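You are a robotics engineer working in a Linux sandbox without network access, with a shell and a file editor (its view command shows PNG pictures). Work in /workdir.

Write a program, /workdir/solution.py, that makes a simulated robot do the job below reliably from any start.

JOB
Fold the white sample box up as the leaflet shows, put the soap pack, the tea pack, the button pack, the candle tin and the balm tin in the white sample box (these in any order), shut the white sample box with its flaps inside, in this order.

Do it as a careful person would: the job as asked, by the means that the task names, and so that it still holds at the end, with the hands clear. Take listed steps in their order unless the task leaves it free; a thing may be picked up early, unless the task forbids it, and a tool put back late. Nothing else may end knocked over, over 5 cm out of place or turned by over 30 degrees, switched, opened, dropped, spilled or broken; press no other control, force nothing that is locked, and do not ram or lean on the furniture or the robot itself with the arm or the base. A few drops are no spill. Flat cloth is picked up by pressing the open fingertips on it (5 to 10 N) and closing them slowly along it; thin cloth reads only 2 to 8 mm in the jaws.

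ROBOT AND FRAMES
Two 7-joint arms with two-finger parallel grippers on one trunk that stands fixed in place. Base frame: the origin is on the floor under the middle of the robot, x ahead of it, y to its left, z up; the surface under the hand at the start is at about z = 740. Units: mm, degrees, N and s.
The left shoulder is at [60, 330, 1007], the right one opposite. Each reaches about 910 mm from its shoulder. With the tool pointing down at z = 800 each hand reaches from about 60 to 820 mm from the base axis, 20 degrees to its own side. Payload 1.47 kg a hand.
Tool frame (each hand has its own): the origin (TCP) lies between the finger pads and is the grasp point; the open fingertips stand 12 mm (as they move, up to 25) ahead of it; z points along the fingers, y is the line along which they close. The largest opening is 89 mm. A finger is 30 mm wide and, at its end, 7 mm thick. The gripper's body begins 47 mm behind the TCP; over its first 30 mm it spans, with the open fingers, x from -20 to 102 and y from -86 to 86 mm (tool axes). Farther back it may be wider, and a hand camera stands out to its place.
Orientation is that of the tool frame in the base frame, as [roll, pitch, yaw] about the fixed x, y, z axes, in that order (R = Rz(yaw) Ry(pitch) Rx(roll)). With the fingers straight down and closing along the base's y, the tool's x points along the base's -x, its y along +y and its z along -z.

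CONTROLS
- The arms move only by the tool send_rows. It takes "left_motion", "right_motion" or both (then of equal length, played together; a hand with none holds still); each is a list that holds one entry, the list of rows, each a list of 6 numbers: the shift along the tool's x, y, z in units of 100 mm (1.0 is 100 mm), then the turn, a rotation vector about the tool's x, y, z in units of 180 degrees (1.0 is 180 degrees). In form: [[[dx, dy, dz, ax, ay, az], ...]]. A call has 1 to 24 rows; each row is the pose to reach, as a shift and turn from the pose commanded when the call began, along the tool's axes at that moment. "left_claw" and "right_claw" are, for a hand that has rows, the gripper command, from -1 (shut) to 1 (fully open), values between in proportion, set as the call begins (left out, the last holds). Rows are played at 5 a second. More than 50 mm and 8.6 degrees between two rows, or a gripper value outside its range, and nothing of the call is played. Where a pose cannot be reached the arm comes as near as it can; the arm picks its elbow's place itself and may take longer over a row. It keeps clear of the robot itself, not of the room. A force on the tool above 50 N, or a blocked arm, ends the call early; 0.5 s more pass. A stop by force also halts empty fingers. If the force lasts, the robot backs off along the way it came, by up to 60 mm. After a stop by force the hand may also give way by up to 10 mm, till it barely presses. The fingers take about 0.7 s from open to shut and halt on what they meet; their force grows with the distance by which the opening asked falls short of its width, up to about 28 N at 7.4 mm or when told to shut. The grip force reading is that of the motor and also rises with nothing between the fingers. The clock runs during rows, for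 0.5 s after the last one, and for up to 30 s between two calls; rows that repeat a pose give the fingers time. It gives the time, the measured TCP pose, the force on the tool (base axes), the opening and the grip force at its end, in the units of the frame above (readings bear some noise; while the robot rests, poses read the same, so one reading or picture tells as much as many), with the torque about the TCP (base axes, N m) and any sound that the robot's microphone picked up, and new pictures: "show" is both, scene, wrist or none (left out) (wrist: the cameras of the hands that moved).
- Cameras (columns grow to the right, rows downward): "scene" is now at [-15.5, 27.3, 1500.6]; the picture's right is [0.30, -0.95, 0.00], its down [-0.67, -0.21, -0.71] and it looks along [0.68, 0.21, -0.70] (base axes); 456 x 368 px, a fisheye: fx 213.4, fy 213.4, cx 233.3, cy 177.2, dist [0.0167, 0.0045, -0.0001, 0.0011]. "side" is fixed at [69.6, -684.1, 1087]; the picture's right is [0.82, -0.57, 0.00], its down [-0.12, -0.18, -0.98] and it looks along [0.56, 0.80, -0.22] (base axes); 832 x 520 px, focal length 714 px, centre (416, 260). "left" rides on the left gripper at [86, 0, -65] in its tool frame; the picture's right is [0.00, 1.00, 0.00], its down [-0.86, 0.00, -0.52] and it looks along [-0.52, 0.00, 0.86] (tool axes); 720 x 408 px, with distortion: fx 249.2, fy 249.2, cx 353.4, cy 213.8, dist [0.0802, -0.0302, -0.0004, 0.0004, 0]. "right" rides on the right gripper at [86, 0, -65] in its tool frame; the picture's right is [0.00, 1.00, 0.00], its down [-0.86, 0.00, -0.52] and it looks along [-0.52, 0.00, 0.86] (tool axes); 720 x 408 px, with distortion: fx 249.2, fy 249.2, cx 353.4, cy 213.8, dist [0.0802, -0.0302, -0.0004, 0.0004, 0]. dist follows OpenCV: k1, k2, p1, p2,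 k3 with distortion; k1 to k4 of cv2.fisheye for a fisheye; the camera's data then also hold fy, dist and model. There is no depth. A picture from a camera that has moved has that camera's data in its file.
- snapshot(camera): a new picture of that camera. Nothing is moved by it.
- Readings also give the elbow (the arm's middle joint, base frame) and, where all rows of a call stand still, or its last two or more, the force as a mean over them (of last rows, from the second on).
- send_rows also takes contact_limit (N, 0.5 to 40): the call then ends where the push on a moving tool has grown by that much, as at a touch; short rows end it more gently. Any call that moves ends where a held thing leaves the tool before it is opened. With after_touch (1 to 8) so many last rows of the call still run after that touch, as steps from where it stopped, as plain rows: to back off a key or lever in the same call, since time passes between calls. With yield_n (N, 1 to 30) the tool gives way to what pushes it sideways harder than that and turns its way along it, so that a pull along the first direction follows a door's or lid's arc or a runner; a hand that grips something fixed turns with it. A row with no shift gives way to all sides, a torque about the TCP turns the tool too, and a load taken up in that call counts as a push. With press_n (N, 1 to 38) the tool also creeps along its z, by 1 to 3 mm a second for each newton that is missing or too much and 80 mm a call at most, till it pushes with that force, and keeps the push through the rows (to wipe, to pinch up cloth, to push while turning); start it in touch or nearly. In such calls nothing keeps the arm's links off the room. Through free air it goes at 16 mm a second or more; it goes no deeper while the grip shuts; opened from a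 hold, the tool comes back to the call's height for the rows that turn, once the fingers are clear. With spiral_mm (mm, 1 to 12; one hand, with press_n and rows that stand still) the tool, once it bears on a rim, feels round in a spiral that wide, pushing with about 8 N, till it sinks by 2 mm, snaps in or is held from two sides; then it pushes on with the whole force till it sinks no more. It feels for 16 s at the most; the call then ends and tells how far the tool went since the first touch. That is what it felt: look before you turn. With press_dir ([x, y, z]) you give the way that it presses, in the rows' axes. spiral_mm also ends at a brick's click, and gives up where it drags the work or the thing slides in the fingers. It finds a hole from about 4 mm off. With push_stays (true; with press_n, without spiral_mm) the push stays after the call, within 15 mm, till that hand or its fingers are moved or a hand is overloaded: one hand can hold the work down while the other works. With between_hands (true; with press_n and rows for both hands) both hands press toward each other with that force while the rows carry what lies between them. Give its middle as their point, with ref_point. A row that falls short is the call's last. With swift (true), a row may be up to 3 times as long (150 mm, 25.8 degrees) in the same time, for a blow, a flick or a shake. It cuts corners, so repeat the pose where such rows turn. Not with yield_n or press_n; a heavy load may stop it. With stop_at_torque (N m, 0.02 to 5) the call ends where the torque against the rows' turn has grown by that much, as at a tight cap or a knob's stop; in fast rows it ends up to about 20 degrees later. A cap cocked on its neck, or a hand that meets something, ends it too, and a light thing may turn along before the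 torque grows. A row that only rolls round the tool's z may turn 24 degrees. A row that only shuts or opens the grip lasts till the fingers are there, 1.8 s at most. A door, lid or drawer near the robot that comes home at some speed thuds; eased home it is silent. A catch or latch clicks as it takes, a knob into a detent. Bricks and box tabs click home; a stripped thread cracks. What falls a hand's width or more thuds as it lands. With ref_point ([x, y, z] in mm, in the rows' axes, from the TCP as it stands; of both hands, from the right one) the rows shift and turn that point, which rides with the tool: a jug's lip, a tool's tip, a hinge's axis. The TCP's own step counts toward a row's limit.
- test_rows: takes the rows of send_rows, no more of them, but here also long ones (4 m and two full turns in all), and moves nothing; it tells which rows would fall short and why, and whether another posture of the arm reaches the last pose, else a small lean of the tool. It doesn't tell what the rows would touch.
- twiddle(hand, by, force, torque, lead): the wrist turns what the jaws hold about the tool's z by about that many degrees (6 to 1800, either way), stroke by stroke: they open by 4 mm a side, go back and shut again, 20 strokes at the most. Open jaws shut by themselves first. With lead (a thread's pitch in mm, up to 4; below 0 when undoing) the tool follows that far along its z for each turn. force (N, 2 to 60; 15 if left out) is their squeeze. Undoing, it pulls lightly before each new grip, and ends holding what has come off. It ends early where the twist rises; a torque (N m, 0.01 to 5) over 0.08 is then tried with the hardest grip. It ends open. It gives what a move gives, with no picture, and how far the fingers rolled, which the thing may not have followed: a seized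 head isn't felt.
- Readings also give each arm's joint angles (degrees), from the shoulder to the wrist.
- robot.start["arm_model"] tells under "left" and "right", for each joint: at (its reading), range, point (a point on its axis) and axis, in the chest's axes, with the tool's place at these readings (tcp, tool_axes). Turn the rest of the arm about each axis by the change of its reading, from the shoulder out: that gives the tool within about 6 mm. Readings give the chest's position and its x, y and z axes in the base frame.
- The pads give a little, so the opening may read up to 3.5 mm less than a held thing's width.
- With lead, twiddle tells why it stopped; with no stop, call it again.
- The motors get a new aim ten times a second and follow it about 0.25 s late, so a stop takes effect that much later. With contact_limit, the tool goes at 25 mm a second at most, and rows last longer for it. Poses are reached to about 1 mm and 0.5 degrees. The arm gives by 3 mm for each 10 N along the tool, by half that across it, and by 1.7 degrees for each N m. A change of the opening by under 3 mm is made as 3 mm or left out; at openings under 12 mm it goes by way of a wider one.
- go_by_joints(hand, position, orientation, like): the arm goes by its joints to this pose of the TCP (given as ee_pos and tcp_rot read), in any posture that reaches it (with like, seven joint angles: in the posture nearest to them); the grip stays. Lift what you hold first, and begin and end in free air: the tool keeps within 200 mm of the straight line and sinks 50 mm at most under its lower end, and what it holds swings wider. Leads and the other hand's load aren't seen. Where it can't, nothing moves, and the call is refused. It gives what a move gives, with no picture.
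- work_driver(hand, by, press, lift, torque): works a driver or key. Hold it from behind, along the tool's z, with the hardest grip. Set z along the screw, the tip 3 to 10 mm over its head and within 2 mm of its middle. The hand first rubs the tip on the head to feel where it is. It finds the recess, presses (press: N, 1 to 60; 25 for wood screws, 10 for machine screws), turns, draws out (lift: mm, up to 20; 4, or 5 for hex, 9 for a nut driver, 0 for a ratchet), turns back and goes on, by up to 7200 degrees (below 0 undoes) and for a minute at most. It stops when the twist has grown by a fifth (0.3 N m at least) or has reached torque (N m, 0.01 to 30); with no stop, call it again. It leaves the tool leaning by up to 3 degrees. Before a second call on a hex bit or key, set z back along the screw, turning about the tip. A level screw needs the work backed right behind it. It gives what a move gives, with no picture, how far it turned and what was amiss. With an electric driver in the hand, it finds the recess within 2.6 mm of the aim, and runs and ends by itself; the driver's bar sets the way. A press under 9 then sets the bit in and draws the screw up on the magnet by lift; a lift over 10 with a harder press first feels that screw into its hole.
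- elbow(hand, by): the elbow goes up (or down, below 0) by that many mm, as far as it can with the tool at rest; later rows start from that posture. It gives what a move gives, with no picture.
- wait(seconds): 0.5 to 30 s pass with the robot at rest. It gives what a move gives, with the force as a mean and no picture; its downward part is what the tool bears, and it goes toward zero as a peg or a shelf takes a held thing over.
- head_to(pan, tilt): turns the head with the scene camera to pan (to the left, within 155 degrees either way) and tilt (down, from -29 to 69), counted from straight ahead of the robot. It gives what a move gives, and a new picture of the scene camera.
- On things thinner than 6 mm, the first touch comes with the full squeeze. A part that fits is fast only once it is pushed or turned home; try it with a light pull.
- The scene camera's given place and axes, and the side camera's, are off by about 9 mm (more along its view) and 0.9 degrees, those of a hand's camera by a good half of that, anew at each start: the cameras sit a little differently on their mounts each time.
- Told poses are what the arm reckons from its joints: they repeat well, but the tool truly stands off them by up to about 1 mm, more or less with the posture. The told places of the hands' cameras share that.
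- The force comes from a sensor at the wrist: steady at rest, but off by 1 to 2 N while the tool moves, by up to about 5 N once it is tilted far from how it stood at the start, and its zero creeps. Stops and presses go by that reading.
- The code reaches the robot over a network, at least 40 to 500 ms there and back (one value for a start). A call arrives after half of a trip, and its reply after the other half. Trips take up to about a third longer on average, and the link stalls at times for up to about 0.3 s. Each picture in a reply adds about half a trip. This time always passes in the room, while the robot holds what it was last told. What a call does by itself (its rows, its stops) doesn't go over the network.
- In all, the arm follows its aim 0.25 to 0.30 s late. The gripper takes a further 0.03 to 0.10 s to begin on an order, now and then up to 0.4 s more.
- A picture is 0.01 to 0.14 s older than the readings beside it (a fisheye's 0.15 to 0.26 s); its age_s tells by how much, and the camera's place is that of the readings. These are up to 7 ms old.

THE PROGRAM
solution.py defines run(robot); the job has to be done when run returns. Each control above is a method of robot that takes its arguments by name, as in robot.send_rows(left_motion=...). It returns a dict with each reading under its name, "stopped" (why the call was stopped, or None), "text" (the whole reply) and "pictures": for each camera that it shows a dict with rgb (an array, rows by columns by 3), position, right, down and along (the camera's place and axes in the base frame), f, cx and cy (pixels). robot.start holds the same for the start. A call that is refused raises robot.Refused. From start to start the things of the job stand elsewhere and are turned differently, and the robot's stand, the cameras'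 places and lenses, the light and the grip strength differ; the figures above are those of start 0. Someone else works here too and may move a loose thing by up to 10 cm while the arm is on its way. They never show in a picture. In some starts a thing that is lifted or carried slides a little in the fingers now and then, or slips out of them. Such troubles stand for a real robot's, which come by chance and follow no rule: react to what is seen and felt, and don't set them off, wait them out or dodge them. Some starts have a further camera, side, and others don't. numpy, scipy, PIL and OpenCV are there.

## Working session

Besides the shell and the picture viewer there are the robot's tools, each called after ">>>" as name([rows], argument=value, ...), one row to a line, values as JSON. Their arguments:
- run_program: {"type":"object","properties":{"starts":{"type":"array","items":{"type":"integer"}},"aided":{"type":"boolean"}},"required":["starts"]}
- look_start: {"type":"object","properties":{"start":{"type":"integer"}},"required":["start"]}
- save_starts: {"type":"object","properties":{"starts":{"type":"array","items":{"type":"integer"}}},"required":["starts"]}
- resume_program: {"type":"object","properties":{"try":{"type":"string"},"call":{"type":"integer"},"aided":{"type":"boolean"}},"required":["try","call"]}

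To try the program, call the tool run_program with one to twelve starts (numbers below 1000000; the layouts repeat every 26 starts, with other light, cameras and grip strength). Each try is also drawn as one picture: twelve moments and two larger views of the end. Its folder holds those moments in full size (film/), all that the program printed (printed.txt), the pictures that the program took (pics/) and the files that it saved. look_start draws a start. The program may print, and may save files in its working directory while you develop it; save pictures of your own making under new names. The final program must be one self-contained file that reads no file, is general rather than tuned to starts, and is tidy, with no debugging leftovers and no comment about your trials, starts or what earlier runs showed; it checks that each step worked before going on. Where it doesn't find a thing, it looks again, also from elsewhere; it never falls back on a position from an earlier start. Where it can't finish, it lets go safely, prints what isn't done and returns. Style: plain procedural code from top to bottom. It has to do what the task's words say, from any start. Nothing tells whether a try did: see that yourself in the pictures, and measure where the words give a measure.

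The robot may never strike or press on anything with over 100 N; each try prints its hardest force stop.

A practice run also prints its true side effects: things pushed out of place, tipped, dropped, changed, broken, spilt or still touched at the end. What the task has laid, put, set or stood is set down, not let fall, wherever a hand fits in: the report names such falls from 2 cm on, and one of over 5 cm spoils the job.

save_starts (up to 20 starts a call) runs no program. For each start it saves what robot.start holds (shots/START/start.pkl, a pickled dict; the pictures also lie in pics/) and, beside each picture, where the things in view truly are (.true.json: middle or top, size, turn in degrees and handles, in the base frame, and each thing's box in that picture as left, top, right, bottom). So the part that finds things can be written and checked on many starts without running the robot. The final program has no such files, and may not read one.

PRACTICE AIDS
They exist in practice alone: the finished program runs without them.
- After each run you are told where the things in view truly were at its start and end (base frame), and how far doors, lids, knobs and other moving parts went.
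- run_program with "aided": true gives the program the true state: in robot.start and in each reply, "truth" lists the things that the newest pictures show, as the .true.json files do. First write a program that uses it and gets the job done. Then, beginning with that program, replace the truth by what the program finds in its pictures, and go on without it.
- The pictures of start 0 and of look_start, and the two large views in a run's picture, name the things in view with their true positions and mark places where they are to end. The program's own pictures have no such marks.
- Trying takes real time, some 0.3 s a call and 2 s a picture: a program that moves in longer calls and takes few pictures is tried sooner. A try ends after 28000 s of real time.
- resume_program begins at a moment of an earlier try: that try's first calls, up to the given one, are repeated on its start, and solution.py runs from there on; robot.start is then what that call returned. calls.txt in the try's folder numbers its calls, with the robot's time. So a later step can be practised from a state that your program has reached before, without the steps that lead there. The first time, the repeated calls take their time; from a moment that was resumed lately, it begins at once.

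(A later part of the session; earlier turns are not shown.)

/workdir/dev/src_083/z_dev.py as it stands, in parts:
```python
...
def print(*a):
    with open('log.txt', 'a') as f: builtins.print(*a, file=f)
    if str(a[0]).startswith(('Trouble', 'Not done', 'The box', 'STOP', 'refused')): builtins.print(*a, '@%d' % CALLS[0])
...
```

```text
truly, parts that move: white sample box back wall turns from 90 (shut) to 0 (open) degrees: -0 at the start, -0.2 to 90.5 on the way, 87.5 at the end; white sample box left back ear turns from 90 (shut) to 0 (open) degrees: 0 at the start, -27.9 to 153.5 on the way, 90 at the end; white sample box lid turns from 90 (shut) to 0 (open) degrees: 0 at the start, -0.5 to 91.9 on the way, 91.2 at the end; white sample box left lid wing turns from 90 (shut) to 0 (open) degrees: 0 at the start, 0 to 147.9 on the way, 88 at the end; white sample box left side turns from 90 (shut) to 0 (open) degrees: -0 at the start, -0 to 146.9 on the way, 89.4 at the end; white sample box right back ear turns from 90 (shut) to 0 (open) degrees: 0 at the start, -24.4 to 150.9 on the way, 90 at the end; white sample box right lid wing turns from 90 (shut) to 0 (open) degrees: 0 at the start, 0 to 152.9 on the way, 91.1 at the end; white sample box lid flap turns from 90 (shut) to 0 (open) degrees: 0 at the start, 0 to 141 on the way, 88.4 at the end
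The box is folded, packed and shut.

start 61: the program ran to its end; ended at 954 s after 489 calls; force stops 0; side effects: button pack was let fall 4 cm into its place; picture: runs/083_start61/film.png
truly, at the start (base frame, mm): white sample box middle [518.0, 163.0, 741.0], turned 64.0 degrees; soap pack middle [719.0, -222.0, 749.0], turned 110.0 degrees; white sample box inside top [516.0, 164.0, 743.0], turned 64.0 degrees; tea pack middle [461.0, -155.0, 749.0], turned 119.0 degrees; button pack middle [798.0, -128.0, 748.0], turned 56.0 degrees; candle tin middle [672.0, -130.0, 749.0], turned -166.0 degrees; balm tin middle [550.0, -227.0, 749.0], turned 48.0 degrees; white sample box left back ear middle [376.0, 106.0, 741.0], turned to 0.0 degrees (shut 90.0, open 0.0); white sample box left lid wing middle [289.0, 160.0, 741.0], turned to 0.0 degrees (shut 90.0, open 0.0); white sample box back wall middle [425.0, 208.0, 741.0], turned to -0.0 degrees (shut 90.0, open 0.0); white sample box left side middle [468.0, 61.0, 741.0], turned to -0.0 degrees (shut 90.0, open 0.0); white sample box lid middle [337.0, 250.0, 741.0], turned to 0.0 degrees (shut 90.0, open 0.0); white sample box left front ear middle [561.0, 16.0, 741.0], turned to -0.0 degrees (shut 90.0, open 0.0); white sample box lid flap middle [252.0, 291.0, 741.0], turned to 0.0 degrees (shut 90.0, open 0.0); white sample box right back ear middle [475.0, 309.0, 741.0], turned to 0.0 degrees (shut 90.0, open 0.0); white sample box right lid wing middle [378.0, 344.0, 741.0], turned to 0.0 degrees (shut 90.0, open 0.0)
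truly, at the end (base frame, mm): white sample box middle [467.0, -63.0, 741.0], turned 9.0 degrees; soap pack middle [418.0, -99.0, 752.0], turned 97.0 degrees; white sample box inside top [467.0, -61.0, 743.0], turned 9.0 degrees; tea pack middle [523.0, -83.0, 752.0], turned 98.0 degrees; button pack middle [491.0, -163.0, 748.0], turned -5.0 degrees; candle tin middle [429.0, -36.0, 752.0], turned 177.0 degrees; balm tin middle [495.0, -25.0, 752.0], turned 37.0 degrees; white sample box right side middle [553.0, -49.0, 768.0], turned to 89.2 degrees (shut 90.0, open 0.0); white sample box right front ear middle [535.0, -126.0, 768.0], turned to 89.6 degrees (shut 90.0, open 0.0); white sample box wall top middle [478.0, -135.0, 795.0], turned to 89.1 degrees (shut 90.0, open 0.0); white sample box lid flap middle [433.0, 153.0, 882.0], turned to 84.0 degrees (shut 90.0, open 0.0); white sample box front wall middle [479.0, -138.0, 768.0], turned to 89.5 degrees (shut 90.0, open 0.0); white sample box inner wall middle [478.0, -131.0, 768.0], turned to 90.1 degrees (shut 90.0, open 0.0); white sample box right back ear middle [512.0, 19.0, 768.0], turned to 88.7 degrees (shut 90.0, open 0.0); white sample box right lid wing middle [523.0, 112.0, 837.0], turned to 89.5 degrees (shut 90.0, open 0.0); white sample box left front ear middle [422.0, -144.0, 768.0], turned to 89.6 degrees (shut 90.0, open 0.0)
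truly, parts that move: white sample box left back ear turns from 90 (shut) to 0 (open) degrees: 0 at the start, -29.8 to 153.3 on the way, 89.5 at the end; white sample box left lid wing turns from 90 (shut) to 0 (open) degrees: 0 at the start, 0 to 148.9 on the way, 88.5 at the end; white sample box back wall turns from 90 (shut) to 0 (open) degrees: -0 at the start, -0.5 to 41.5 on the way, 38.9 at the end; white sample box left side turns from 90 (shut) to 0 (open) degrees: -0 at the start, -0 to 147.3 on the way, 89.2 at the end; white sample box lid turns from 90 (shut) to 0 (open) degrees: 0 at the start, -0.5 to 12.3 on the way, -0.5 at the end; white sample box left front ear turns from 90 (shut) to 0 (open) degrees: -0 at the start, -29.9 to 150.8 on the way, 89.6 at the end; white sample box lid flap turns from 90 (shut) to 0 (open) degrees: 0 at the start, 0 to 141.2 on the way, 84 at the end; white sample box right back ear turns from 90 (shut) to 0 (open) degrees: 0 at the start, -20.1 to 151.9 on the way, 88.7 at the end
Trouble: the right hand cannot reach that far
Trouble: the right hand cannot reach that far
Trouble: the right hand cannot reach that far
Not done: packing the five things, shutting the box

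start 62: the program ran to its end; ended at 989 s after 514 calls; force stops 0; side effects: none; picture: runs/083_start62/film.png
truly, at the start (base frame, mm): white sample box middle [627.0, 169.0, 741.0], turned 2.0 degrees; soap pack middle [575.0, -106.0, 749.0], turned -172.0 degrees; white sample box inside top [627.0, 170.0, 743.0], turned 2.0 degrees; tea pack middle [785.0, -136.0, 749.0], turned 125.0 degrees; button pack middle [669.0, -118.0, 748.0], turned 119.0 degrees; candle tin middle [871.0, -163.0, 749.0], turned -139.0 degrees; balm tin middle [611.0, -195.0, 749.0], turned 92.0 degrees; white sample box left side middle [514.0, 164.0, 741.0], turned to -0.0 degrees (shut 90.0, open 0.0); white sample box left back ear middle [511.0, 267.0, 741.0], turned to 0.0 degrees (shut 90.0, open 0.0); white sample box left front ear middle [519.0, 62.0, 741.0], turned to -0.0 degrees (shut 90.0, open 0.0); white sample box left lid wing middle [517.0, 369.0, 741.0], turned to 0.0 degrees (shut 90.0, open 0.0); white sample box back wall middle [623.0, 272.0, 741.0], turned to -0.0 degrees (shut 90.0, open 0.0); white sample box front wall middle [632.0, 65.0, 741.0], turned to -0.0 degrees (shut 90.0, open 0.0); white sample box wall top middle [633.0, 36.0, 741.0], turned to -0.0 degrees (shut 90.0, open 0.0); white sample box lid middle [620.0, 370.0, 741.0], turned to 0.0 degrees (shut 90.0, open 0.0); white sample box inner wall middle [634.0, 6.0, 741.0], turned to -0.0 degrees (shut 90.0, open 0.0)
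truly, at the end (base frame, mm): white sample box middle [470.0, -139.0, 741.0], turned 0.0 degrees; soap pack middle [416.0, -162.0, 752.0], turned 90.0 degrees; white sample box inside top [470.0, -137.0, 743.0], turned 0.0 degrees; tea pack middle [524.0, -163.0, 752.0], turned 90.0 degrees; button pack middle [468.0, -162.0, 751.0], turned -179.0 degrees; candle tin middle [438.0, -101.0, 752.0], turned -150.0 degrees; balm tin middle [504.0, -100.0, 752.0], turned 69.0 degrees; white sample box wall top middle [471.0, -212.0, 795.0], turned to 90.0 degrees (shut 90.0, open 0.0); white sample box right front ear middle [528.0, -212.0, 768.0], turned to 89.6 degrees (shut 90.0, open 0.0); white sample box lid flap middle [471.0, -204.0, 776.0], turned to 88.4 degrees (shut 90.0, open 0.0); white sample box front wall middle [471.0, -215.0, 768.0], turned to 89.5 degrees (shut 90.0, open 0.0); white sample box inner wall middle [471.0, -208.0, 768.0], turned to 89.2 degrees (shut 90.0, open 0.0); white sample box lid middle [470.0, -131.0, 796.0], turned to 91.2 degrees (shut 90.0, open 0.0); white sample box left front ear middle [413.0, -212.0, 768.0], turned to 89.6 degrees (shut 90.0, open 0.0); white sample box right lid wing middle [552.0, -135.0, 776.0], turned to 89.9 degrees (shut 90.0, open 0.0); white sample box right side middle [557.0, -138.0, 768.0], turned to 89.5 degrees (shut 90.0, open 0.0)
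truly, parts that move: white sample box left side turns from 90 (shut) to 0 (open) degrees: -0 at the start, -0 to 146.7 on the way, 89.2 at the end; white sample box left back ear turns from 90 (shut) to 0 (open) degrees: 0 at the start, -27.9 to 151.9 on the way, 89.9 at the end; white sample box left front ear turns from 90 (shut) to 0 (open) degrees: -0 at the start, -27.9 to 150.2 on the way, 89.6 at the end; white sample box left lid wing turns from 90 (shut) to 0 (open) degrees: 0 at the start, 0 to 147.4 on the way, 88 at the end; white sample box back wall turns from 90 (shut) to 0 (open) degrees: -0 at the start, -0.2 to 90.5 on the way, 87.5 at the end; white sample box front wall turns from 90 (shut) to 0 (open) degrees: -0 at the start, -0 to 90 on the way, 89.5 at the end; white sample box wall top turns from 90 (shut) to 0 (open) degrees: -0 at the start, -0 to 97.4 on the way, 90 at the end; white sample box lid turns from 90 (shut) to 0 (open) degrees: 0 at the start, -0.4 to 92 on the way, 91.2 at the end
Trouble: a panel would not fold up
The box is folded, packed and shut.

start 63: the program ran to its end; ended at 990 s after 503 calls; force stops 0; side effects: none; picture: runs/083_start63/film.png
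truly, at the start (base frame, mm): white sample box middle [520.0, 192.0, 741.0], turned 68.0 degrees; soap pack middle [701.0, -16.0, 749.0], turned 176.0 degrees; white sample box inside top [519.0, 192.0, 743.0], turned 68.0 degrees; tea pack middle [396.0, -119.0, 749.0], turned 26.0 degrees; button pack middle [701.0, -120.0, 748.0], turned -9.0 degrees; candle tin middle [546.0, -59.0, 749.0], turned 73.0 degrees; balm tin middle [475.0, -40.0, 749.0], turned 104.0 degrees; white sample box back wall middle [425.0, 231.0, 741.0], turned to -0.0 degrees (shut 90.0, open 0.0); white sample box left back ear middle [382.0, 126.0, 741.0], turned to 0.0 degrees (shut 90.0, open 0.0); white sample box left side middle [477.0, 87.0, 741.0], turned to -0.0 degrees (shut 90.0, open 0.0); white sample box lid middle [334.0, 268.0, 741.0], turned to 0.0 degrees (shut 90.0, open 0.0); white sample box left lid wing middle [292.0, 175.0, 741.0], turned to 0.0 degrees (shut 90.0, open 0.0); white sample box right back ear middle [468.0, 335.0, 741.0], turned to 0.0 degrees (shut 90.0, open 0.0); white sample box right side middle [563.0, 296.0, 741.0], turned to -0.0 degrees (shut 90.0, open 0.0); white sample box front wall middle [616.0, 152.0, 741.0], turned to -0.0 degrees (shut 90.0, open 0.0); white sample box right lid wing middle [370.0, 364.0, 741.0], turned to 0.0 degrees (shut 90.0, open 0.0)
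truly, at the end (base frame, mm): white sample box middle [469.0, -137.0, 741.0], turned 0.0 degrees; soap pack middle [413.0, -160.0, 752.0], turned 91.0 degrees; white sample box inside top [469.0, -135.0, 743.0], turned 0.0 degrees; tea pack middle [523.0, -159.0, 752.0], turned -89.0 degrees; button pack middle [465.0, -160.0, 751.0], turned 0.0 degrees; candle tin middle [435.0, -101.0, 752.0], turned 29.0 degrees; balm tin middle [500.0, -98.0, 752.0], turned 73.0 degrees; white sample box wall top middle [470.0, -210.0, 795.0], turned to 88.6 degrees (shut 90.0, open 0.0); white sample box right front ear middle [527.0, -210.0, 768.0], turned to 89.6 degrees (shut 90.0, open 0.0); white sample box lid flap middle [470.0, -202.0, 776.0], turned to 88.4 degrees (shut 90.0, open 0.0); white sample box front wall middle [470.0, -214.0, 768.0], turned to 89.5 degrees (shut 90.0, open 0.0); white sample box inner wall middle [470.0, -207.0, 769.0], turned to 90.6 degrees (shut 90.0, open 0.0); white sample box lid middle [469.0, -130.0, 796.0], turned to 91.2 degrees (shut 90.0, open 0.0); white sample box left front ear middle [412.0, -211.0, 768.0], turned to 89.6 degrees (shut 90.0, open 0.0); white sample box right lid wing middle [551.0, -133.0, 776.0], turned to 90.0 degrees (shut 90.0, open 0.0); white sample box right side middle [556.0, -136.0, 768.0], turned to 89.5 degrees (shut 90.0, open 0.0)
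truly, parts that move: white sample box back wall turns from 90 (shut) to 0 (open) degrees: -0 at the start, -0.2 to 90.5 on the way, 87.5 at the end; white sample box left back ear turns from 90 (shut) to 0 (open) degrees: 0 at the start, -33.9 to 153.9 on the way, 90.2 at the end; white sample box left side turns from 90 (shut) to 0 (open) degrees: -0 at the start, -0 to 148.2 on the way, 89.5 at the end; white sample box lid turns from 90 (shut) to 0 (open) degrees: 0 at the start, -0.5 to 91.9 on the way, 91.2 at the end; white sample box left lid wing turns from 90 (shut) to 0 (open) degrees: 0 at the start, 0 to 149.5 on the way, 88.8 at the end; white sample box right back ear turns from 90 (shut) to 0 (open) degrees: 0 at the start, -22.9 to 151.1 on the way, 90 at the end; white sample box right side turns from 90 (shut) to 0 (open) degrees: -0 at the start, -0 to 144.4 on the way, 89.5 at the end; white sample box front wall turns from 90 (shut) to 0 (open) degrees: -0 at the start, -0 to 90 on the way, 89.5 at the end
The box is folded, packed and shut.

start 64: the program ran to its end; ended at 1124 s after 520 calls; force stops 0; side effects: none; picture: runs/083_start64/film.png
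truly, at the start (base frame, mm): white sample box middle [534.0, 253.0, 741.0], turned 178.0 degrees; soap pack middle [481.0, -228.0, 749.0], turned -32.0 degrees; white sample box inside top [534.0, 252.0, 743.0], turned 178.0 degrees; tea pack middle [437.0, -138.0, 749.0], turned -43.0 degrees; button pack middle [608.0, -148.0, 748.0], turned -73.0 degrees; candle tin middle [691.0, -184.0, 749.0], turned 137.0 degrees; balm tin middle [751.0, -89.0, 749.0], turned -25.0 degrees; white sample box right back ear middle [417.0, 156.0, 741.0], turned to 0.0 degrees (shut 90.0, open 0.0); white sample box right lid wing middle [423.0, 53.0, 741.0], turned to 0.0 degrees (shut 90.0, open 0.0); white sample box back wall middle [530.0, 150.0, 741.0], turned to -0.0 degrees (shut 90.0, open 0.0); white sample box lid middle [526.0, 52.0, 741.0], turned to 0.0 degrees (shut 90.0, open 0.0); white sample box right side middle [421.0, 258.0, 741.0], turned to -0.0 degrees (shut 90.0, open 0.0); white sample box lid flap middle [522.0, -41.0, 741.0], turned to 0.0 degrees (shut 90.0, open 0.0); white sample box left back ear middle [643.0, 146.0, 741.0], turned to 0.0 degrees (shut 90.0, open 0.0); white sample box left lid wing middle [628.0, 45.0, 741.0], turned to 0.0 degrees (shut 90.0, open 0.0); white sample box right front ear middle [426.0, 361.0, 741.0], turned to -0.0 degrees (shut 90.0, open 0.0)
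truly, at the end (base frame, mm): white sample box middle [468.0, -139.0, 741.0], turned 1.0 degrees; soap pack middle [413.0, -162.0, 752.0], turned -89.0 degrees; white sample box inside top [468.0, -138.0, 743.0], turned 1.0 degrees; tea pack middle [521.0, -162.0, 752.0], turned -89.0 degrees; button pack middle [463.0, -162.0, 751.0], turned -179.0 degrees; candle tin middle [433.0, -102.0, 752.0], turned 120.0 degrees; balm tin middle [500.0, -101.0, 752.0], turned -44.0 degrees; white sample box wall top middle [468.0, -213.0, 795.0], turned to 90.1 degrees (shut 90.0, open 0.0); white sample box right front ear middle [526.0, -212.0, 768.0], turned to 89.6 degrees (shut 90.0, open 0.0); white sample box lid flap middle [468.0, -204.0, 775.0], turned to 88.3 degrees (shut 90.0, open 0.0); white sample box front wall middle [468.0, -216.0, 768.0], turned to 89.5 degrees (shut 90.0, open 0.0); white sample box inner wall middle [468.0, -209.0, 768.0], turned to 89.1 degrees (shut 90.0, open 0.0); white sample box lid middle [468.0, -132.0, 796.0], turned to 91.3 degrees (shut 90.0, open 0.0); white sample box left front ear middle [411.0, -213.0, 768.0], turned to 89.6 degrees (shut 90.0, open 0.0); white sample box right lid wing middle [550.0, -135.0, 776.0], turned to 89.3 degrees (shut 90.0, open 0.0); white sample box right side middle [554.0, -138.0, 768.0], turned to 89.5 degrees (shut 90.0, open 0.0)
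truly, parts that move: white sample box right back ear turns from 90 (shut) to 0 (open) degrees: 0 at the start, -19.6 to 150.6 on the way, 89.8 at the end; white sample box right lid wing turns from 90 (shut) to 0 (open) degrees: 0 at the start, 0 to 150.5 on the way, 89.3 at the end; white sample box back wall turns from 90 (shut) to 0 (open) degrees: -0 at the start, -0.2 to 90.5 on the way, 87.5 at the end; white sample box lid turns from 90 (shut) to 0 (open) degrees: 0 at the start, -0.3 to 92 on the way, 91.3 at the end; white sample box right side turns from 90 (shut) to 0 (open) degrees: -0 at the start, -0 to 143.3 on the way, 89.5 at the end; white sample box lid flap turns from 90 (shut) to 0 (open) degrees: 0 at the start, 0 to 139.8 on the way, 88.3 at the end; white sample box left back ear turns from 90 (shut) to 0 (open) degrees: 0 at the start, -29.8 to 151.8 on the way, 89.8 at the end; white sample box left lid wing turns from 90 (shut) to 0 (open) degrees: 0 at the start, 0 to 148.8 on the way, 88.3 at the end
The box is folded, packed and shut.

start 65: the program ran to its end; ended at 1194 s after 533 calls; force stops 0; side effects: none; picture: runs/083_start65/film.png
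truly, at the start (base frame, mm): white sample box middle [572.0, 226.0, 741.0], turned 23.0 degrees; soap pack middle [571.0, -132.0, 749.0], turned -89.0 degrees; white sample box inside top [572.0, 228.0, 743.0], turned 23.0 degrees; tea pack middle [385.0, -4.0, 749.0], turned 68.0 degrees; button pack middle [723.0, -194.0, 748.0], turned 101.0 degrees; candle tin middle [442.0, -200.0, 749.0], turned 79.0 degrees; balm tin middle [685.0, -106.0, 749.0], turned -69.0 degrees; white sample box left side middle [468.0, 182.0, 741.0], turned to -0.0 degrees (shut 90.0, open 0.0); white sample box left front ear middle [508.0, 88.0, 741.0], turned to -0.0 degrees (shut 90.0, open 0.0); white sample box left back ear middle [428.0, 277.0, 741.0], turned to 0.0 degrees (shut 90.0, open 0.0); white sample box front wall middle [613.0, 131.0, 741.0], turned to -0.0 degrees (shut 90.0, open 0.0); white sample box wall top middle [624.0, 103.0, 741.0], turned to -0.0 degrees (shut 90.0, open 0.0); white sample box back wall middle [532.0, 321.0, 741.0], turned to -0.0 degrees (shut 90.0, open 0.0); white sample box inner wall middle [636.0, 76.0, 741.0], turned to -0.0 degrees (shut 90.0, open 0.0); white sample box left lid wing middle [399.0, 375.0, 741.0], turned to 0.0 degrees (shut 90.0, open 0.0); white sample box right side middle [677.0, 270.0, 741.0], turned to -0.0 degrees (shut 90.0, open 0.0)
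truly, at the end (base frame, mm): white sample box middle [466.0, -142.0, 741.0], turned -1.0 degrees; soap pack middle [409.0, -166.0, 752.0], turned -91.0 degrees; white sample box inside top [466.0, -141.0, 743.0], turned -1.0 degrees; tea pack middle [517.0, -166.0, 752.0], turned -91.0 degrees; button pack middle [457.0, -166.0, 751.0], turned -1.0 degrees; candle tin middle [431.0, -105.0, 752.0], turned 46.0 degrees; balm tin middle [498.0, -106.0, 752.0], turned -97.0 degrees; white sample box wall top middle [466.0, -216.0, 795.0], turned to 89.8 degrees (shut 90.0, open 0.0); white sample box right front ear middle [523.0, -216.0, 768.0], turned to 89.6 degrees (shut 90.0, open 0.0); white sample box lid flap middle [466.0, -207.0, 776.0], turned to 88.5 degrees (shut 90.0, open 0.0); white sample box front wall middle [466.0, -219.0, 768.0], turned to 89.5 degrees (shut 90.0, open 0.0); white sample box inner wall middle [466.0, -212.0, 768.0], turned to 89.4 degrees (shut 90.0, open 0.0); white sample box lid middle [466.0, -135.0, 796.0], turned to 91.0 degrees (shut 90.0, open 0.0); white sample box left front ear middle [408.0, -215.0, 768.0], turned to 89.6 degrees (shut 90.0, open 0.0); white sample box right lid wing middle [549.0, -140.0, 776.0], turned to 89.0 degrees (shut 90.0, open 0.0); white sample box right side middle [553.0, -143.0, 768.0], turned to 89.5 degrees (shut 90.0, open 0.0)
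truly, parts that move: white sample box left side turns from 90 (shut) to 0 (open) degrees: -0 at the start, -0 to 149.3 on the way, 89.5 at the end; white sample box left front ear turns from 90 (shut) to 0 (open) degrees: -0 at the start, -38.6 to 152.3 on the way, 89.6 at the end; white sample box left back ear turns from 90 (shut) to 0 (open) degrees: 0 at the start, -38.5 to 154.7 on the way, 90 at the end; white sample box front wall turns from 90 (shut) to 0 (open) degrees: -0 at the start, -0 to 90.5 on the way, 89.5 at the end; white sample box wall top turns from 90 (shut) to 0 (open) degrees: -0 at the start, -0 to 97.7 on the way, 89.8 at the end; white sample box back wall turns from 90 (shut) to 0 (open) degrees: -0 at the start, -0.2 to 90.5 on the way, 87.5 at the end; white sample box inner wall turns from 90 (shut) to 0 (open) degrees: -0 at the start, -0 to 107.8 on the way, 89.4 at the end; white sample box left lid wing turns from 90 (shut) to 0 (open) degrees: 0 at the start, 0 to 146.5 on the way, 88 at the end
The box is folded, packed and shut.

start 66: the program ran to its end; ended at 1128 s after 542 calls; force stops 1, the hardest at 50 N; side effects: none; picture: runs/083_start66/film.png
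truly, at the start (base frame, mm): white sample box middle [556.0, 205.0, 741.0], turned 22.0 degrees; soap pack middle [476.0, -149.0, 749.0], turned -93.0 degrees; white sample box inside top [556.0, 206.0, 743.0], turned 22.0 degrees; tea pack middle [551.0, -76.0, 749.0], turned -80.0 degrees; button pack middle [422.0, -25.0, 748.0], turned -128.0 degrees; candle tin middle [785.0, -98.0, 749.0], turned -62.0 degrees; balm tin middle [370.0, -113.0, 749.0], turned 70.0 degrees; white sample box left side middle [451.0, 163.0, 741.0], turned to -0.0 degrees (shut 90.0, open 0.0); white sample box left back ear middle [413.0, 258.0, 741.0], turned to 0.0 degrees (shut 90.0, open 0.0); white sample box left front ear middle [490.0, 68.0, 741.0], turned to -0.0 degrees (shut 90.0, open 0.0); white sample box back wall middle [518.0, 301.0, 741.0], turned to -0.0 degrees (shut 90.0, open 0.0); white sample box left lid wing middle [385.0, 357.0, 741.0], turned to 0.0 degrees (shut 90.0, open 0.0); white sample box front wall middle [595.0, 109.0, 741.0], turned to -0.0 degrees (shut 90.0, open 0.0); white sample box inner wall middle [617.0, 54.0, 741.0], turned to -0.0 degrees (shut 90.0, open 0.0); white sample box lid middle [482.0, 392.0, 741.0], turned to 0.0 degrees (shut 90.0, open 0.0); white sample box wall top middle [606.0, 81.0, 741.0], turned to -0.0 degrees (shut 90.0, open 0.0)
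truly, at the end (base frame, mm): white sample box middle [469.0, -137.0, 741.0], turned 1.0 degrees; soap pack middle [413.0, -161.0, 752.0], turned -90.0 degrees; white sample box inside top [469.0, -136.0, 743.0], turned 1.0 degrees; tea pack middle [521.0, -160.0, 752.0], turned -90.0 degrees; button pack middle [465.0, -160.0, 751.0], turned 180.0 degrees; candle tin middle [436.0, -101.0, 752.0], turned -71.0 degrees; balm tin middle [500.0, -99.0, 752.0], turned 35.0 degrees; white sample box wall top middle [470.0, -211.0, 795.0], turned to 88.8 degrees (shut 90.0, open 0.0); white sample box lid flap middle [470.0, -202.0, 780.0], turned to 89.6 degrees (shut 90.0, open 0.0); white sample box right front ear middle [528.0, -210.0, 768.0], turned to 89.6 degrees (shut 90.0, open 0.0); white sample box front wall middle [470.0, -214.0, 768.0], turned to 89.5 degrees (shut 90.0, open 0.0); white sample box inner wall middle [470.0, -207.0, 769.0], turned to 90.4 degrees (shut 90.0, open 0.0); white sample box lid middle [469.0, -130.0, 798.0], turned to 89.7 degrees (shut 90.0, open 0.0); white sample box left front ear middle [413.0, -211.0, 768.0], turned to 89.6 degrees (shut 90.0, open 0.0); white sample box right lid wing middle [551.0, -133.0, 778.0], turned to 90.5 degrees (shut 90.0, open 0.0); white sample box right side middle [556.0, -136.0, 768.0], turned to 89.5 degrees (shut 90.0, open 0.0)
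truly, parts that move: white sample box left side turns from 90 (shut) to 0 (open) degrees: -0 at the start, -0 to 147.5 on the way, 89.5 at the end; white sample box left back ear turns from 90 (shut) to 0 (open) degrees: 0 at the start, -30.7 to 151.4 on the way, 90 at the end; white sample box left front ear turns from 90 (shut) to 0 (open) degrees: -0 at the start, -30.8 to 152.8 on the way, 89.6 at the end; white sample box back wall turns from 90 (shut) to 0 (open) degrees: -0 at the start, -0.2 to 90.5 on the way, 87.4 at the end; white sample box left lid wing turns from 90 (shut) to 0 (open) degrees: 0 at the start, 0 to 148.8 on the way, 88.5 at the end; white sample box front wall turns from 90 (shut) to 0 (open) degrees: -0 at the start, -0.1 to 89.9 on the way, 89.5 at the end; white sample box inner wall turns from 90 (shut) to 0 (open) degrees: -0 at the start, -0 to 109.1 on the way, 90.4 at the end; white sample box lid turns from 90 (shut) to 0 (open) degrees: 0 at the start, -0.4 to 91.9 on the way, 89.7 at the end
Trouble: a hand ran into something
The box is folded, packed and shut.

start 67: the program ran to its end; ended at 1000 s after 493 calls; force stops 0; side effects: none; picture: runs/083_start67/film.png
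truly, at the start (base frame, mm): white sample box middle [492.0, 57.0, 741.0], turned 69.0 degrees; soap pack middle [739.0, -103.0, 749.0], turned -47.0 degrees; white sample box inside top [491.0, 58.0, 743.0], turned 69.0 degrees; tea pack middle [492.0, -211.0, 749.0], turned -173.0 degrees; button pack middle [691.0, -318.0, 748.0], turned -99.0 degrees; candle tin middle [449.0, -125.0, 749.0], turned 82.0 degrees; balm tin middle [621.0, -138.0, 749.0], turned -5.0 degrees; white sample box back wall middle [396.0, 94.0, 741.0], turned to -0.0 degrees (shut 90.0, open 0.0); white sample box left back ear middle [356.0, -12.0, 741.0], turned to 0.0 degrees (shut 90.0, open 0.0); white sample box lid middle [304.0, 129.0, 741.0], turned to 0.0 degrees (shut 90.0, open 0.0); white sample box left side middle [452.0, -48.0, 741.0], turned to -0.0 degrees (shut 90.0, open 0.0); white sample box left lid wing middle [265.0, 35.0, 741.0], turned to 0.0 degrees (shut 90.0, open 0.0); white sample box right back ear middle [437.0, 199.0, 741.0], turned to 0.0 degrees (shut 90.0, open 0.0); white sample box right lid wing middle [338.0, 226.0, 741.0], turned to 0.0 degrees (shut 90.0, open 0.0); white sample box right side middle [533.0, 163.0, 741.0], turned to -0.0 degrees (shut 90.0, open 0.0); white sample box lid flap middle [217.0, 162.0, 741.0], turned to 0.0 degrees (shut 90.0, open 0.0)
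truly, at the end (base frame, mm): white sample box middle [470.0, -136.0, 741.0], turned 0.0 degrees; soap pack middle [415.0, -160.0, 752.0], turned -91.0 degrees; white sample box inside top [470.0, -134.0, 743.0], turned 0.0 degrees; tea pack middle [523.0, -158.0, 752.0], turned 90.0 degrees; button pack middle [467.0, -158.0, 751.0], turned 180.0 degrees; candle tin middle [438.0, -100.0, 752.0], turned 38.0 degrees; balm tin middle [501.0, -99.0, 752.0], turned -29.0 degrees; white sample box wall top middle [470.0, -210.0, 795.0], turned to 89.6 degrees (shut 90.0, open 0.0); white sample box lid flap middle [470.0, -201.0, 778.0], turned to 89.0 degrees (shut 90.0, open 0.0); white sample box right front ear middle [528.0, -209.0, 768.0], turned to 89.6 degrees (shut 90.0, open 0.0); white sample box front wall middle [470.0, -213.0, 768.0], turned to 89.5 degrees (shut 90.0, open 0.0); white sample box inner wall middle [470.0, -206.0, 768.0], turned to 89.7 degrees (shut 90.0, open 0.0); white sample box lid middle [470.0, -129.0, 797.0], turned to 90.4 degrees (shut 90.0, open 0.0); white sample box left front ear middle [413.0, -210.0, 768.0], turned to 89.6 degrees (shut 90.0, open 0.0); white sample box right lid wing middle [552.0, -133.0, 777.0], turned to 90.7 degrees (shut 90.0, open 0.0); white sample box right side middle [557.0, -136.0, 768.0], turned to 89.5 degrees (shut 90.0, open 0.0)
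truly, parts that move: white sample box back wall turns from 90 (shut) to 0 (open) degrees: -0 at the start, -0.2 to 90.5 on the way, 87.5 at the end; white sample box left back ear turns from 90 (shut) to 0 (open) degrees: 0 at the start, -35 to 153.2 on the way, 90 at the end; white sample box lid turns from 90 (shut) to 0 (open) degrees: 0 at the start, -0.4 to 92.2 on the way, 90.4 at the end; white sample box left side turns from 90 (shut) to 0 (open) degrees: -0 at the start, -0 to 148.5 on the way, 89.5 at the end; white sample box left lid wing turns from 90 (shut) to 0 (open) degrees: 0 at the start, 0 to 150 on the way, 89.2 at the end; white sample box right back ear turns from 90 (shut) to 0 (open) degrees: 0 at the start, -23.4 to 150.4 on the way, 90 at the end; white sample box right lid wing turns from 90 (shut) to 0 (open) degrees: 0 at the start, 0 to 152.4 on the way, 90.7 at the end; white sample box right side turns from 90 (shut) to 0 (open) degrees: -0 at the start, -0 to 144.7 on the way, 89.5 at the end
The box is folded, packed and shut.

start 68: the program ran to its end; ended at 1023 s after 499 calls; force stops 0; side effects: none; picture: runs/083_start68/film.png
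truly, at the start (base frame, mm): white sample box middle [522.0, 227.0, 741.0], turned 71.0 degrees; soap pack middle [562.0, -30.0, 749.0], turned 84.0 degrees; white sample box inside top [520.0, 227.0, 743.0], turned 71.0 degrees; tea pack middle [442.0, -53.0, 749.0], turned 34.0 degrees; button pack middle [729.0, -140.0, 748.0], turned 12.0 degrees; candle tin middle [708.0, 11.0, 749.0], turned 114.0 degrees; balm tin middle [575.0, -137.0, 749.0], turned 24.0 degrees; white sample box back wall middle [424.0, 261.0, 741.0], turned to -0.0 degrees (shut 90.0, open 0.0); white sample box right back ear middle [463.0, 367.0, 741.0], turned to 0.0 degrees (shut 90.0, open 0.0); white sample box left back ear middle [388.0, 154.0, 741.0], turned to 0.0 degrees (shut 90.0, open 0.0); white sample box right side middle [559.0, 333.0, 741.0], turned to -0.0 degrees (shut 90.0, open 0.0); white sample box left side middle [484.0, 120.0, 741.0], turned to -0.0 degrees (shut 90.0, open 0.0); white sample box lid middle [332.0, 293.0, 741.0], turned to 0.0 degrees (shut 90.0, open 0.0); white sample box front wall middle [619.0, 192.0, 741.0], turned to -0.0 degrees (shut 90.0, open 0.0); white sample box right lid wing middle [363.0, 391.0, 741.0], turned to 0.0 degrees (shut 90.0, open 0.0); white sample box left lid wing middle [295.0, 198.0, 741.0], turned to 0.0 degrees (shut 90.0, open 0.0)
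truly, at the end (base frame, mm): white sample box middle [469.0, -140.0, 741.0], turned 0.0 degrees; soap pack middle [415.0, -160.0, 752.0], turned -91.0 degrees; white sample box inside top [469.0, -138.0, 743.0], turned 0.0 degrees; tea pack middle [523.0, -162.0, 752.0], turned -91.0 degrees; button pack middle [465.0, -162.0, 751.0], turned -1.0 degrees; candle tin middle [435.0, -103.0, 752.0], turned 96.0 degrees; balm tin middle [502.0, -102.0, 752.0], turned 6.0 degrees; white sample box wall top middle [469.0, -213.0, 795.0], turned to 89.8 degrees (shut 90.0, open 0.0); white sample box lid flap middle [469.0, -205.0, 777.0], turned to 88.7 degrees (shut 90.0, open 0.0); white sample box right front ear middle [527.0, -213.0, 768.0], turned to 89.6 degrees (shut 90.0, open 0.0); white sample box front wall middle [469.0, -216.0, 768.0], turned to 89.5 degrees (shut 90.0, open 0.0); white sample box inner wall middle [469.0, -209.0, 768.0], turned to 89.4 degrees (shut 90.0, open 0.0); white sample box lid middle [469.0, -132.0, 797.0], turned to 90.8 degrees (shut 90.0, open 0.0); white sample box left front ear middle [412.0, -213.0, 768.0], turned to 89.6 degrees (shut 90.0, open 0.0); white sample box right lid wing middle [552.0, -136.0, 777.0], turned to 88.3 degrees (shut 90.0, open 0.0); white sample box right side middle [556.0, -140.0, 768.0], turned to 89.5 degrees (shut 90.0, open 0.0)
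truly, parts that move: white sample box back wall turns from 90 (shut) to 0 (open) degrees: -0 at the start, -0.3 to 90.5 on the way, 87.5 at the end; white sample box right back ear turns from 90 (shut) to 0 (open) degrees: 0 at the start, -23.9 to 150.3 on the way, 89.8 at the end; white sample box left back ear turns from 90 (shut) to 0 (open) degrees: 0 at the start, -27.9 to 152.8 on the way, 89.8 at the end; white sample box right side turns from 90 (shut) to 0 (open) degrees: -0 at the start, -0 to 144.9 on the way, 89.5 at the end; white sample box left side turns from 90 (shut) to 0 (open) degrees: -0 at the start, -0 to 146.7 on the way, 89.2 at the end; white sample box lid turns from 90 (shut) to 0 (open) degrees: 0 at the start, -0.4 to 91.8 on the way, 90.8 at the end; white sample box front wall turns from 90 (shut) to 0 (open) degrees: -0 at the start, -0 to 89.9 on the way, 89.5 at the end; white sample box right lid wing turns from 90 (shut) to 0 (open) degrees: 0 at the start, 0 to 148.6 on the way, 88.3 at the end
The box is folded, packed and shut.

start 69: the program ran to its end; ended at 1060 s after 502 calls; force stops 0; side effects: none; picture: runs/083_start69/film.png
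truly, at the start (base frame, mm): white sample box middle [512.0, 49.0, 741.0], turned 124.0 degrees; soap pack middle [468.0, -284.0, 749.0], turned -82.0 degrees; white sample box inside top [511.0, 48.0, 743.0], turned 124.0 degrees; tea pack middle [658.0, -243.0, 749.0], turned -82.0 degrees; button pack middle [744.0, -45.0, 748.0], turned -97.0 degrees; candle tin middle [620.0, -131.0, 749.0], turned -68.0 degrees; balm tin middle [538.0, -200.0, 749.0], turned -10.0 degrees; white sample box left lid wing middle [400.0, -150.0, 741.0], turned to 0.0 degrees (shut 90.0, open 0.0); white sample box right back ear middle [364.0, 85.0, 741.0], turned to 0.0 degrees (shut 90.0, open 0.0); white sample box back wall middle [427.0, -9.0, 741.0], turned to -0.0 degrees (shut 90.0, open 0.0); white sample box right side middle [449.0, 143.0, 741.0], turned to -0.0 degrees (shut 90.0, open 0.0); white sample box right lid wing middle [285.0, 19.0, 741.0], turned to 0.0 degrees (shut 90.0, open 0.0); white sample box lid middle [345.0, -64.0, 741.0], turned to 0.0 degrees (shut 90.0, open 0.0); white sample box left back ear middle [491.0, -102.0, 741.0], turned to 0.0 degrees (shut 90.0, open 0.0); white sample box lid flap middle [268.0, -116.0, 741.0], turned to 0.0 degrees (shut 90.0, open 0.0); white sample box right front ear middle [534.0, 200.0, 741.0], turned to -0.0 degrees (shut 90.0, open 0.0)
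truly, at the end (base frame, mm): white sample box middle [469.0, -137.0, 741.0], turned 0.0 degrees; soap pack middle [415.0, -162.0, 752.0], turned -90.0 degrees; white sample box inside top [469.0, -135.0, 743.0], turned 0.0 degrees; tea pack middle [522.0, -161.0, 752.0], turned -90.0 degrees; button pack middle [467.0, -160.0, 751.0], turned 180.0 degrees; candle tin middle [434.0, -100.0, 752.0], turned -89.0 degrees; balm tin middle [500.0, -99.0, 752.0], turned -28.0 degrees; white sample box wall top middle [469.0, -210.0, 795.0], turned to 88.4 degrees (shut 90.0, open 0.0); white sample box right front ear middle [526.0, -210.0, 768.0], turned to 89.6 degrees (shut 90.0, open 0.0); white sample box lid flap middle [469.0, -202.0, 775.0], turned to 88.2 degrees (shut 90.0, open 0.0); white sample box front wall middle [469.0, -214.0, 768.0], turned to 89.5 degrees (shut 90.0, open 0.0); white sample box inner wall middle [469.0, -206.0, 769.0], turned to 90.8 degrees (shut 90.0, open 0.0); white sample box lid middle [469.0, -129.0, 796.0], turned to 91.4 degrees (shut 90.0, open 0.0); white sample box left front ear middle [412.0, -210.0, 768.0], turned to 89.6 degrees (shut 90.0, open 0.0); white sample box right lid wing middle [550.0, -133.0, 776.0], turned to 90.4 degrees (shut 90.0, open 0.0); white sample box right side middle [555.0, -136.0, 768.0], turned to 89.5 degrees (shut 90.0, open 0.0)
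truly, parts that move: white sample box left lid wing turns from 90 (shut) to 0 (open) degrees: 0 at the start, 0 to 147.4 on the way, 88 at the end; white sample box right back ear turns from 90 (shut) to 0 (open) degrees: 0 at the start, -25.2 to 149.7 on the way, 90 at the end; white sample box back wall turns from 90 (shut) to 0 (open) degrees: -0 at the start, -0.2 to 90.5 on the way, 87.5 at the end; white sample box right side turns from 90 (shut) to 0 (open) degrees: -0 at the start, -0 to 145.3 on the way, 89.5 at the end; white sample box right lid wing turns from 90 (shut) to 0 (open) degrees: 0 at the start, 0 to 152.5 on the way, 90.4 at the end; white sample box lid turns from 90 (shut) to 0 (open) degrees: 0 at the start, -0.3 to 91.9 on the way, 91.4 at the end; white sample box left back ear turns from 90 (shut) to 0 (open) degrees: 0 at the start, -27.9 to 154 on the way, 90 at the end; white sample box lid flap turns from 90 (shut) to 0 (open) degrees: 0 at the start, 0 to 140.2 on the way, 88.2 at the end
The box is folded, packed and shut.
```

```bash
cd /workdir/runs; tail -62 083_start61/calls.txt | awk '{printf "%s:%s:%s ", $1,$2,substr($4,1,4)}'; echo; ls 083_start61/pics | grep png | tail -32 | tr '\n' ' '; cat ../dev/mont.py
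```

```text
428:861.6:send 429:863.3:send 430:865.9:send 431:868.4:send 432:870.5:send 433:871.9:send 434:873.6:send 435:875.0:send 436:876.7:send 437:876.8:snap 438:878.0:send 439:878.1:snap 440:879.9:send 441:881.1:send 442:882.3:send 443:883.6:send 444:884.9:send 445:886.1:send 446:887.6:send 447:888.8:send 448:890.3:send 449:894.1:go_b 450:895.4:send 451:895.5:snap 452:896.7:send 453:900.0:send 454:901.6:send 455:904.3:send 456:906.7:send 457:907.7:send 458:909.3:send 459:910.4:send 460:913.9:send 461:915.5:send 462:915.6:snap 463:918.2:send 464:919.7:send 465:920.5:send 466:922.0:send 467:923.5:send 468:924.6:send 469:927.1:go_b 470:928.2:send 471:930.4:go_b 472:930.6:snap 473:930.8:snap 474:933.2:send 475:934.8:send 476:935.6:send 477:937.8:send 478:938.9:send 479:940.0:send 480:942.6:go_b 481:943.7:send 482:944.5:go_b 483:944.6:snap 484:944.8:snap 485:948.3:send 486:950.0:send 487:951.6:send 488:953.1:send 489:954.1:send 
327_right.png 328_left.png 336_right.png 337_left.png 355_left.png 356_right.png 372_right.png 373_left.png 393_left.png 394_right.png 406_left.png 407_right.png 418_right.png 421_right.png 425_right.png 437_right.png 439_right.png 443_right.png 455_right.png 457_right.png 461_right.png 472_right.png 474_right.png 478_right.png 490_right.png 492_right.png 504_right.png 516_right.png 526_left.png 527_right.png 537_left.png 538_right.png import sys; sys.path.insert(0,'/workdir/dev')
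from tools import *
import glob
run=sys.argv[1]; names=sys.argv[2:]; ims=[]
for n in names:
    f=glob.glob('/workdir/runs/%s*/pics/%s*.png'%(run,n))[0]; im=np.ascontiguousarray(bright(cv2.imread(f)[:,:,::-1]))
    im=cv2.resize(im,(540,306),interpolation=cv2.INTER_AREA); cv2.putText(im,f.split('/')[-1][:-4],(3,14),0,0.5,(255,255,0),1); ims.append(im)
while len(ims)%3 and len(ims)>2: ims.append(ims[0]*0)
save('m',np.vstack([np.hstack(ims[i:i+3]) for i in range(0,len(ims),3)]))
```

```bash
cd /workdir/runs; python3 ../dev/mont.py 083_start61 474 478 490 492 504 516
```

```text
(no output)
```

View /workdir/v/m.png

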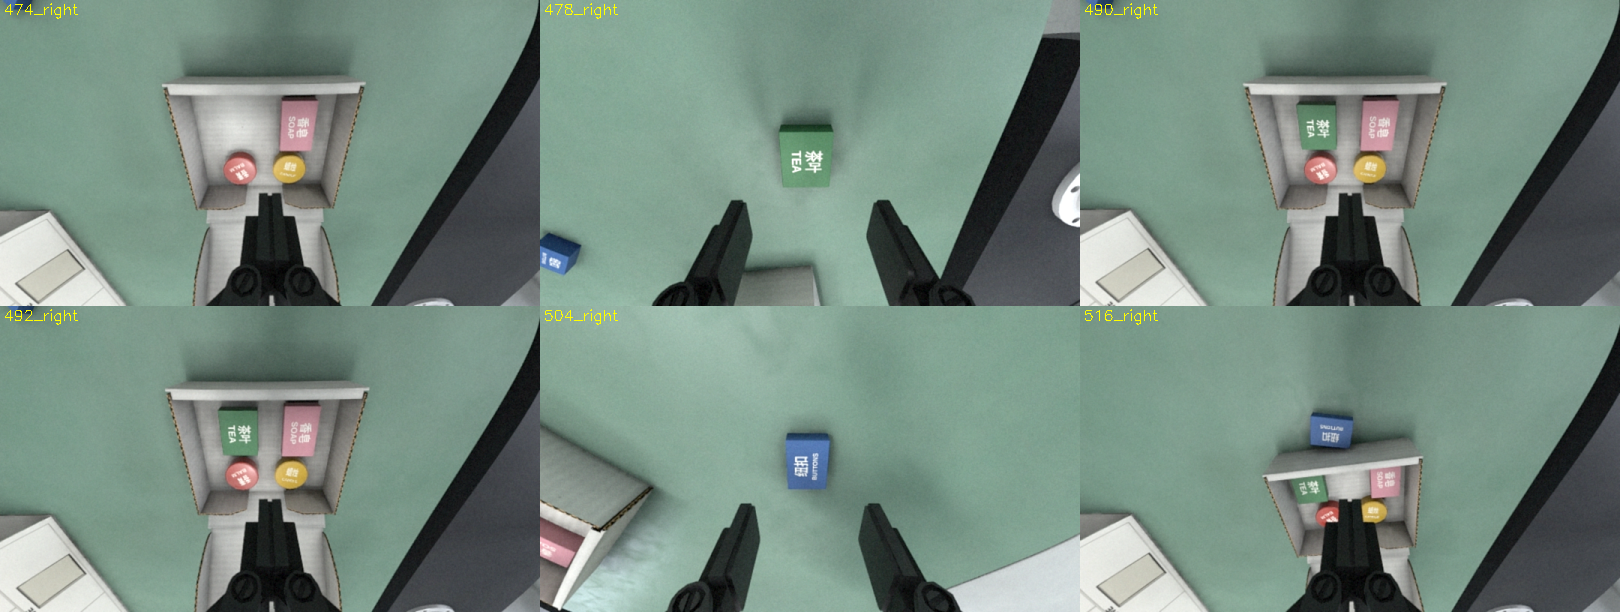

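```bash
cd /workdir; cp solution.py /tmp/final_083.py; cat > solution.py <<'E'
def run(robot):
    t = robot.start['text']
    print('\n'.join(l for l in t.split('\n') if not l.startswith(('left', 'chest', 'head'))))
    for c in ('right', 'left'):
        r = robot.snapshot(camera=c)
        for x in r.get('truth') or []:
            if 'button' in x['name'] or x['name'] == 'white sample box': print(x)
E
```

```text
(no output)
```

>>> resume_program(try="083_start61", call=455, aided=true)

```text
start 61: the program ran to its end; ended at 908 s after 2 calls; force stops 0; side effects: sample button is still touched; picture: runs/084_start61/film.png
truly, at the start (base frame, mm): white sample box middle [518.0, 163.0, 741.0], turned 64.0 degrees; soap pack middle [719.0, -222.0, 749.0], turned 110.0 degrees; white sample box inside top [516.0, 164.0, 743.0], turned 64.0 degrees; tea pack middle [461.0, -155.0, 749.0], turned 119.0 degrees; button pack middle [798.0, -128.0, 748.0], turned 56.0 degrees; candle tin middle [672.0, -130.0, 749.0], turned -166.0 degrees; balm tin middle [550.0, -227.0, 749.0], turned 48.0 degrees; white sample box left back ear middle [376.0, 106.0, 741.0], turned to 0.0 degrees (shut 90.0, open 0.0); white sample box left lid wing middle [289.0, 160.0, 741.0], turned to 0.0 degrees (shut 90.0, open 0.0); white sample box back wall middle [425.0, 208.0, 741.0], turned to -0.0 degrees (shut 90.0, open 0.0); white sample box left side middle [468.0, 61.0, 741.0], turned to -0.0 degrees (shut 90.0, open 0.0); white sample box lid middle [337.0, 250.0, 741.0], turned to 0.0 degrees (shut 90.0, open 0.0); white sample box left front ear middle [561.0, 16.0, 741.0], turned to -0.0 degrees (shut 90.0, open 0.0); white sample box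 lid flap middle [252.0, 291.0, 741.0], turned to 0.0 degrees (shut 90.0, open 0.0); white sample box right back ear middle [475.0, 309.0, 741.0], turned to 0.0 degrees (shut 90.0, open 0.0); white sample box right lid wing middle [378.0, 344.0, 741.0], turned to 0.0 degrees (shut 90.0, open 0.0)
truly, at the end (base frame, mm): white sample box middle [473.0, -139.0, 741.0], turned 1.0 degrees; soap pack middle [417.0, -166.0, 752.0], turned 91.0 degrees; white sample box inside top [473.0, -138.0, 743.0], turned 1.0 degrees; tea pack middle [525.0, -164.0, 752.0], turned 91.0 degrees; button pack middle [494.0, -276.0, 749.0], turned 1.0 degrees; candle tin middle [438.0, -105.0, 752.0], turned 170.0 degrees; balm tin middle [505.0, -101.0, 752.0], turned 29.0 degrees; white sample box front wall middle [474.0, -216.0, 768.0], turned to 89.5 degrees (shut 90.0, open 0.0); white sample box wall top middle [474.0, -213.0, 795.0], turned to 89.3 degrees (shut 90.0, open 0.0); white sample box inner wall middle [474.0, -209.0, 768.0], turned to 89.9 degrees (shut 90.0, open 0.0); white sample box left front ear middle [417.0, -214.0, 768.0], turned to 89.6 degrees (shut 90.0, open 0.0); white sample box right front ear middle [532.0, -212.0, 768.0], turned to 89.6 degrees (shut 90.0, open 0.0); white sample box lid flap middle [468.0, 72.0, 888.0], turned to 84.0 degrees (shut 90.0, open 0.0); white sample box left side middle [386.0, -141.0, 768.0], turned to 89.2 degrees (shut 90.0, open 0.0); white sample box right side middle [560.0, -138.0, 768.0], turned to 89.2 degrees (shut 90.0, open 0.0); white sample box left back ear middle [414.0, -67.0, 768.0], turned to 89.5 degrees (shut 90.0, open 0.0)
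truly, parts that move: white sample box left back ear turns from 90 (shut) to 0 (open) degrees: 0 at the start, -29.8 to 153.3 on the way, 89.5 at the end; white sample box left lid wing turns from 90 (shut) to 0 (open) degrees: 0 at the start, 0 to 148.9 on the way, 88.5 at the end; white sample box back wall turns from 90 (shut) to 0 (open) degrees: -0 at the start, -0.5 to 41.5 on the way, 41.2 at the end; white sample box left side turns from 90 (shut) to 0 (open) degrees: -0 at the start, -0 to 147.3 on the way, 89.2 at the end; white sample box lid turns from 90 (shut) to 0 (open) degrees: 0 at the start, -0.4 to 12.3 on the way, 0 at the end; white sample box left front ear turns from 90 (shut) to 0 (open) degrees: -0 at the start, -29.9 to 150.8 on the way, 89.6 at the end; white sample box lid flap turns from 90 (shut) to 0 (open) degrees: 0 at the start, 0 to 141.2 on the way, 84 at the end; white sample box right back ear turns from 90 (shut) to 0 (open) degrees: 0 at the start, -20.1 to 151.9 on the way, 89 at the end
time_s: 907.5
right_ee_pos: [471.5, -276.3, 777.9]
right_tcp_rot: [179.9, 0.2, 0.9]
right_force: [-0.6, -0.2, -0.3]
right_torque: [0.04, -0.08, 0.0]
right_gripper_width: 35.6
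right_finger_force: 28.0
right_joint angles: [12.0, 10.4, -4.4, 140.3, 1.5, 29.5, 5.5]
right_elbow: [163.1, -311.8, 1285.8]
right joints allow a turn about the tool's z of: [210.0, -190.0]
{'name': 'white sample box', 'centre': [473.0, -139.0, 741.0], 'size': [173.0, 153.0, 3.0], 'yaw': 1.0, 'tilt': 0, 'foot_top_z': [740.0, 743.0]}
{'name': 'button pack', 'centre': [494.0, -276.0, 749.0], 'size': [50.0, 36.0, 17.0], 'yaw': 1.0, 'tilt': 0, 'foot_top_z': [740.0, 757.0]}
{'name': 'white sample box', 'centre': [473.0, -139.0, 741.0], 'size': [173.0, 153.0, 3.0], 'yaw': 1.0, 'tilt': 0, 'foot_top_z': [740.0, 743.0]}
{'name': 'button pack', 'centre': [494.0, -276.0, 749.0], 'size': [50.0, 36.0, 17.0], 'yaw': 1.0, 'tilt': 0, 'foot_top_z': [740.0, 757.0]}
```

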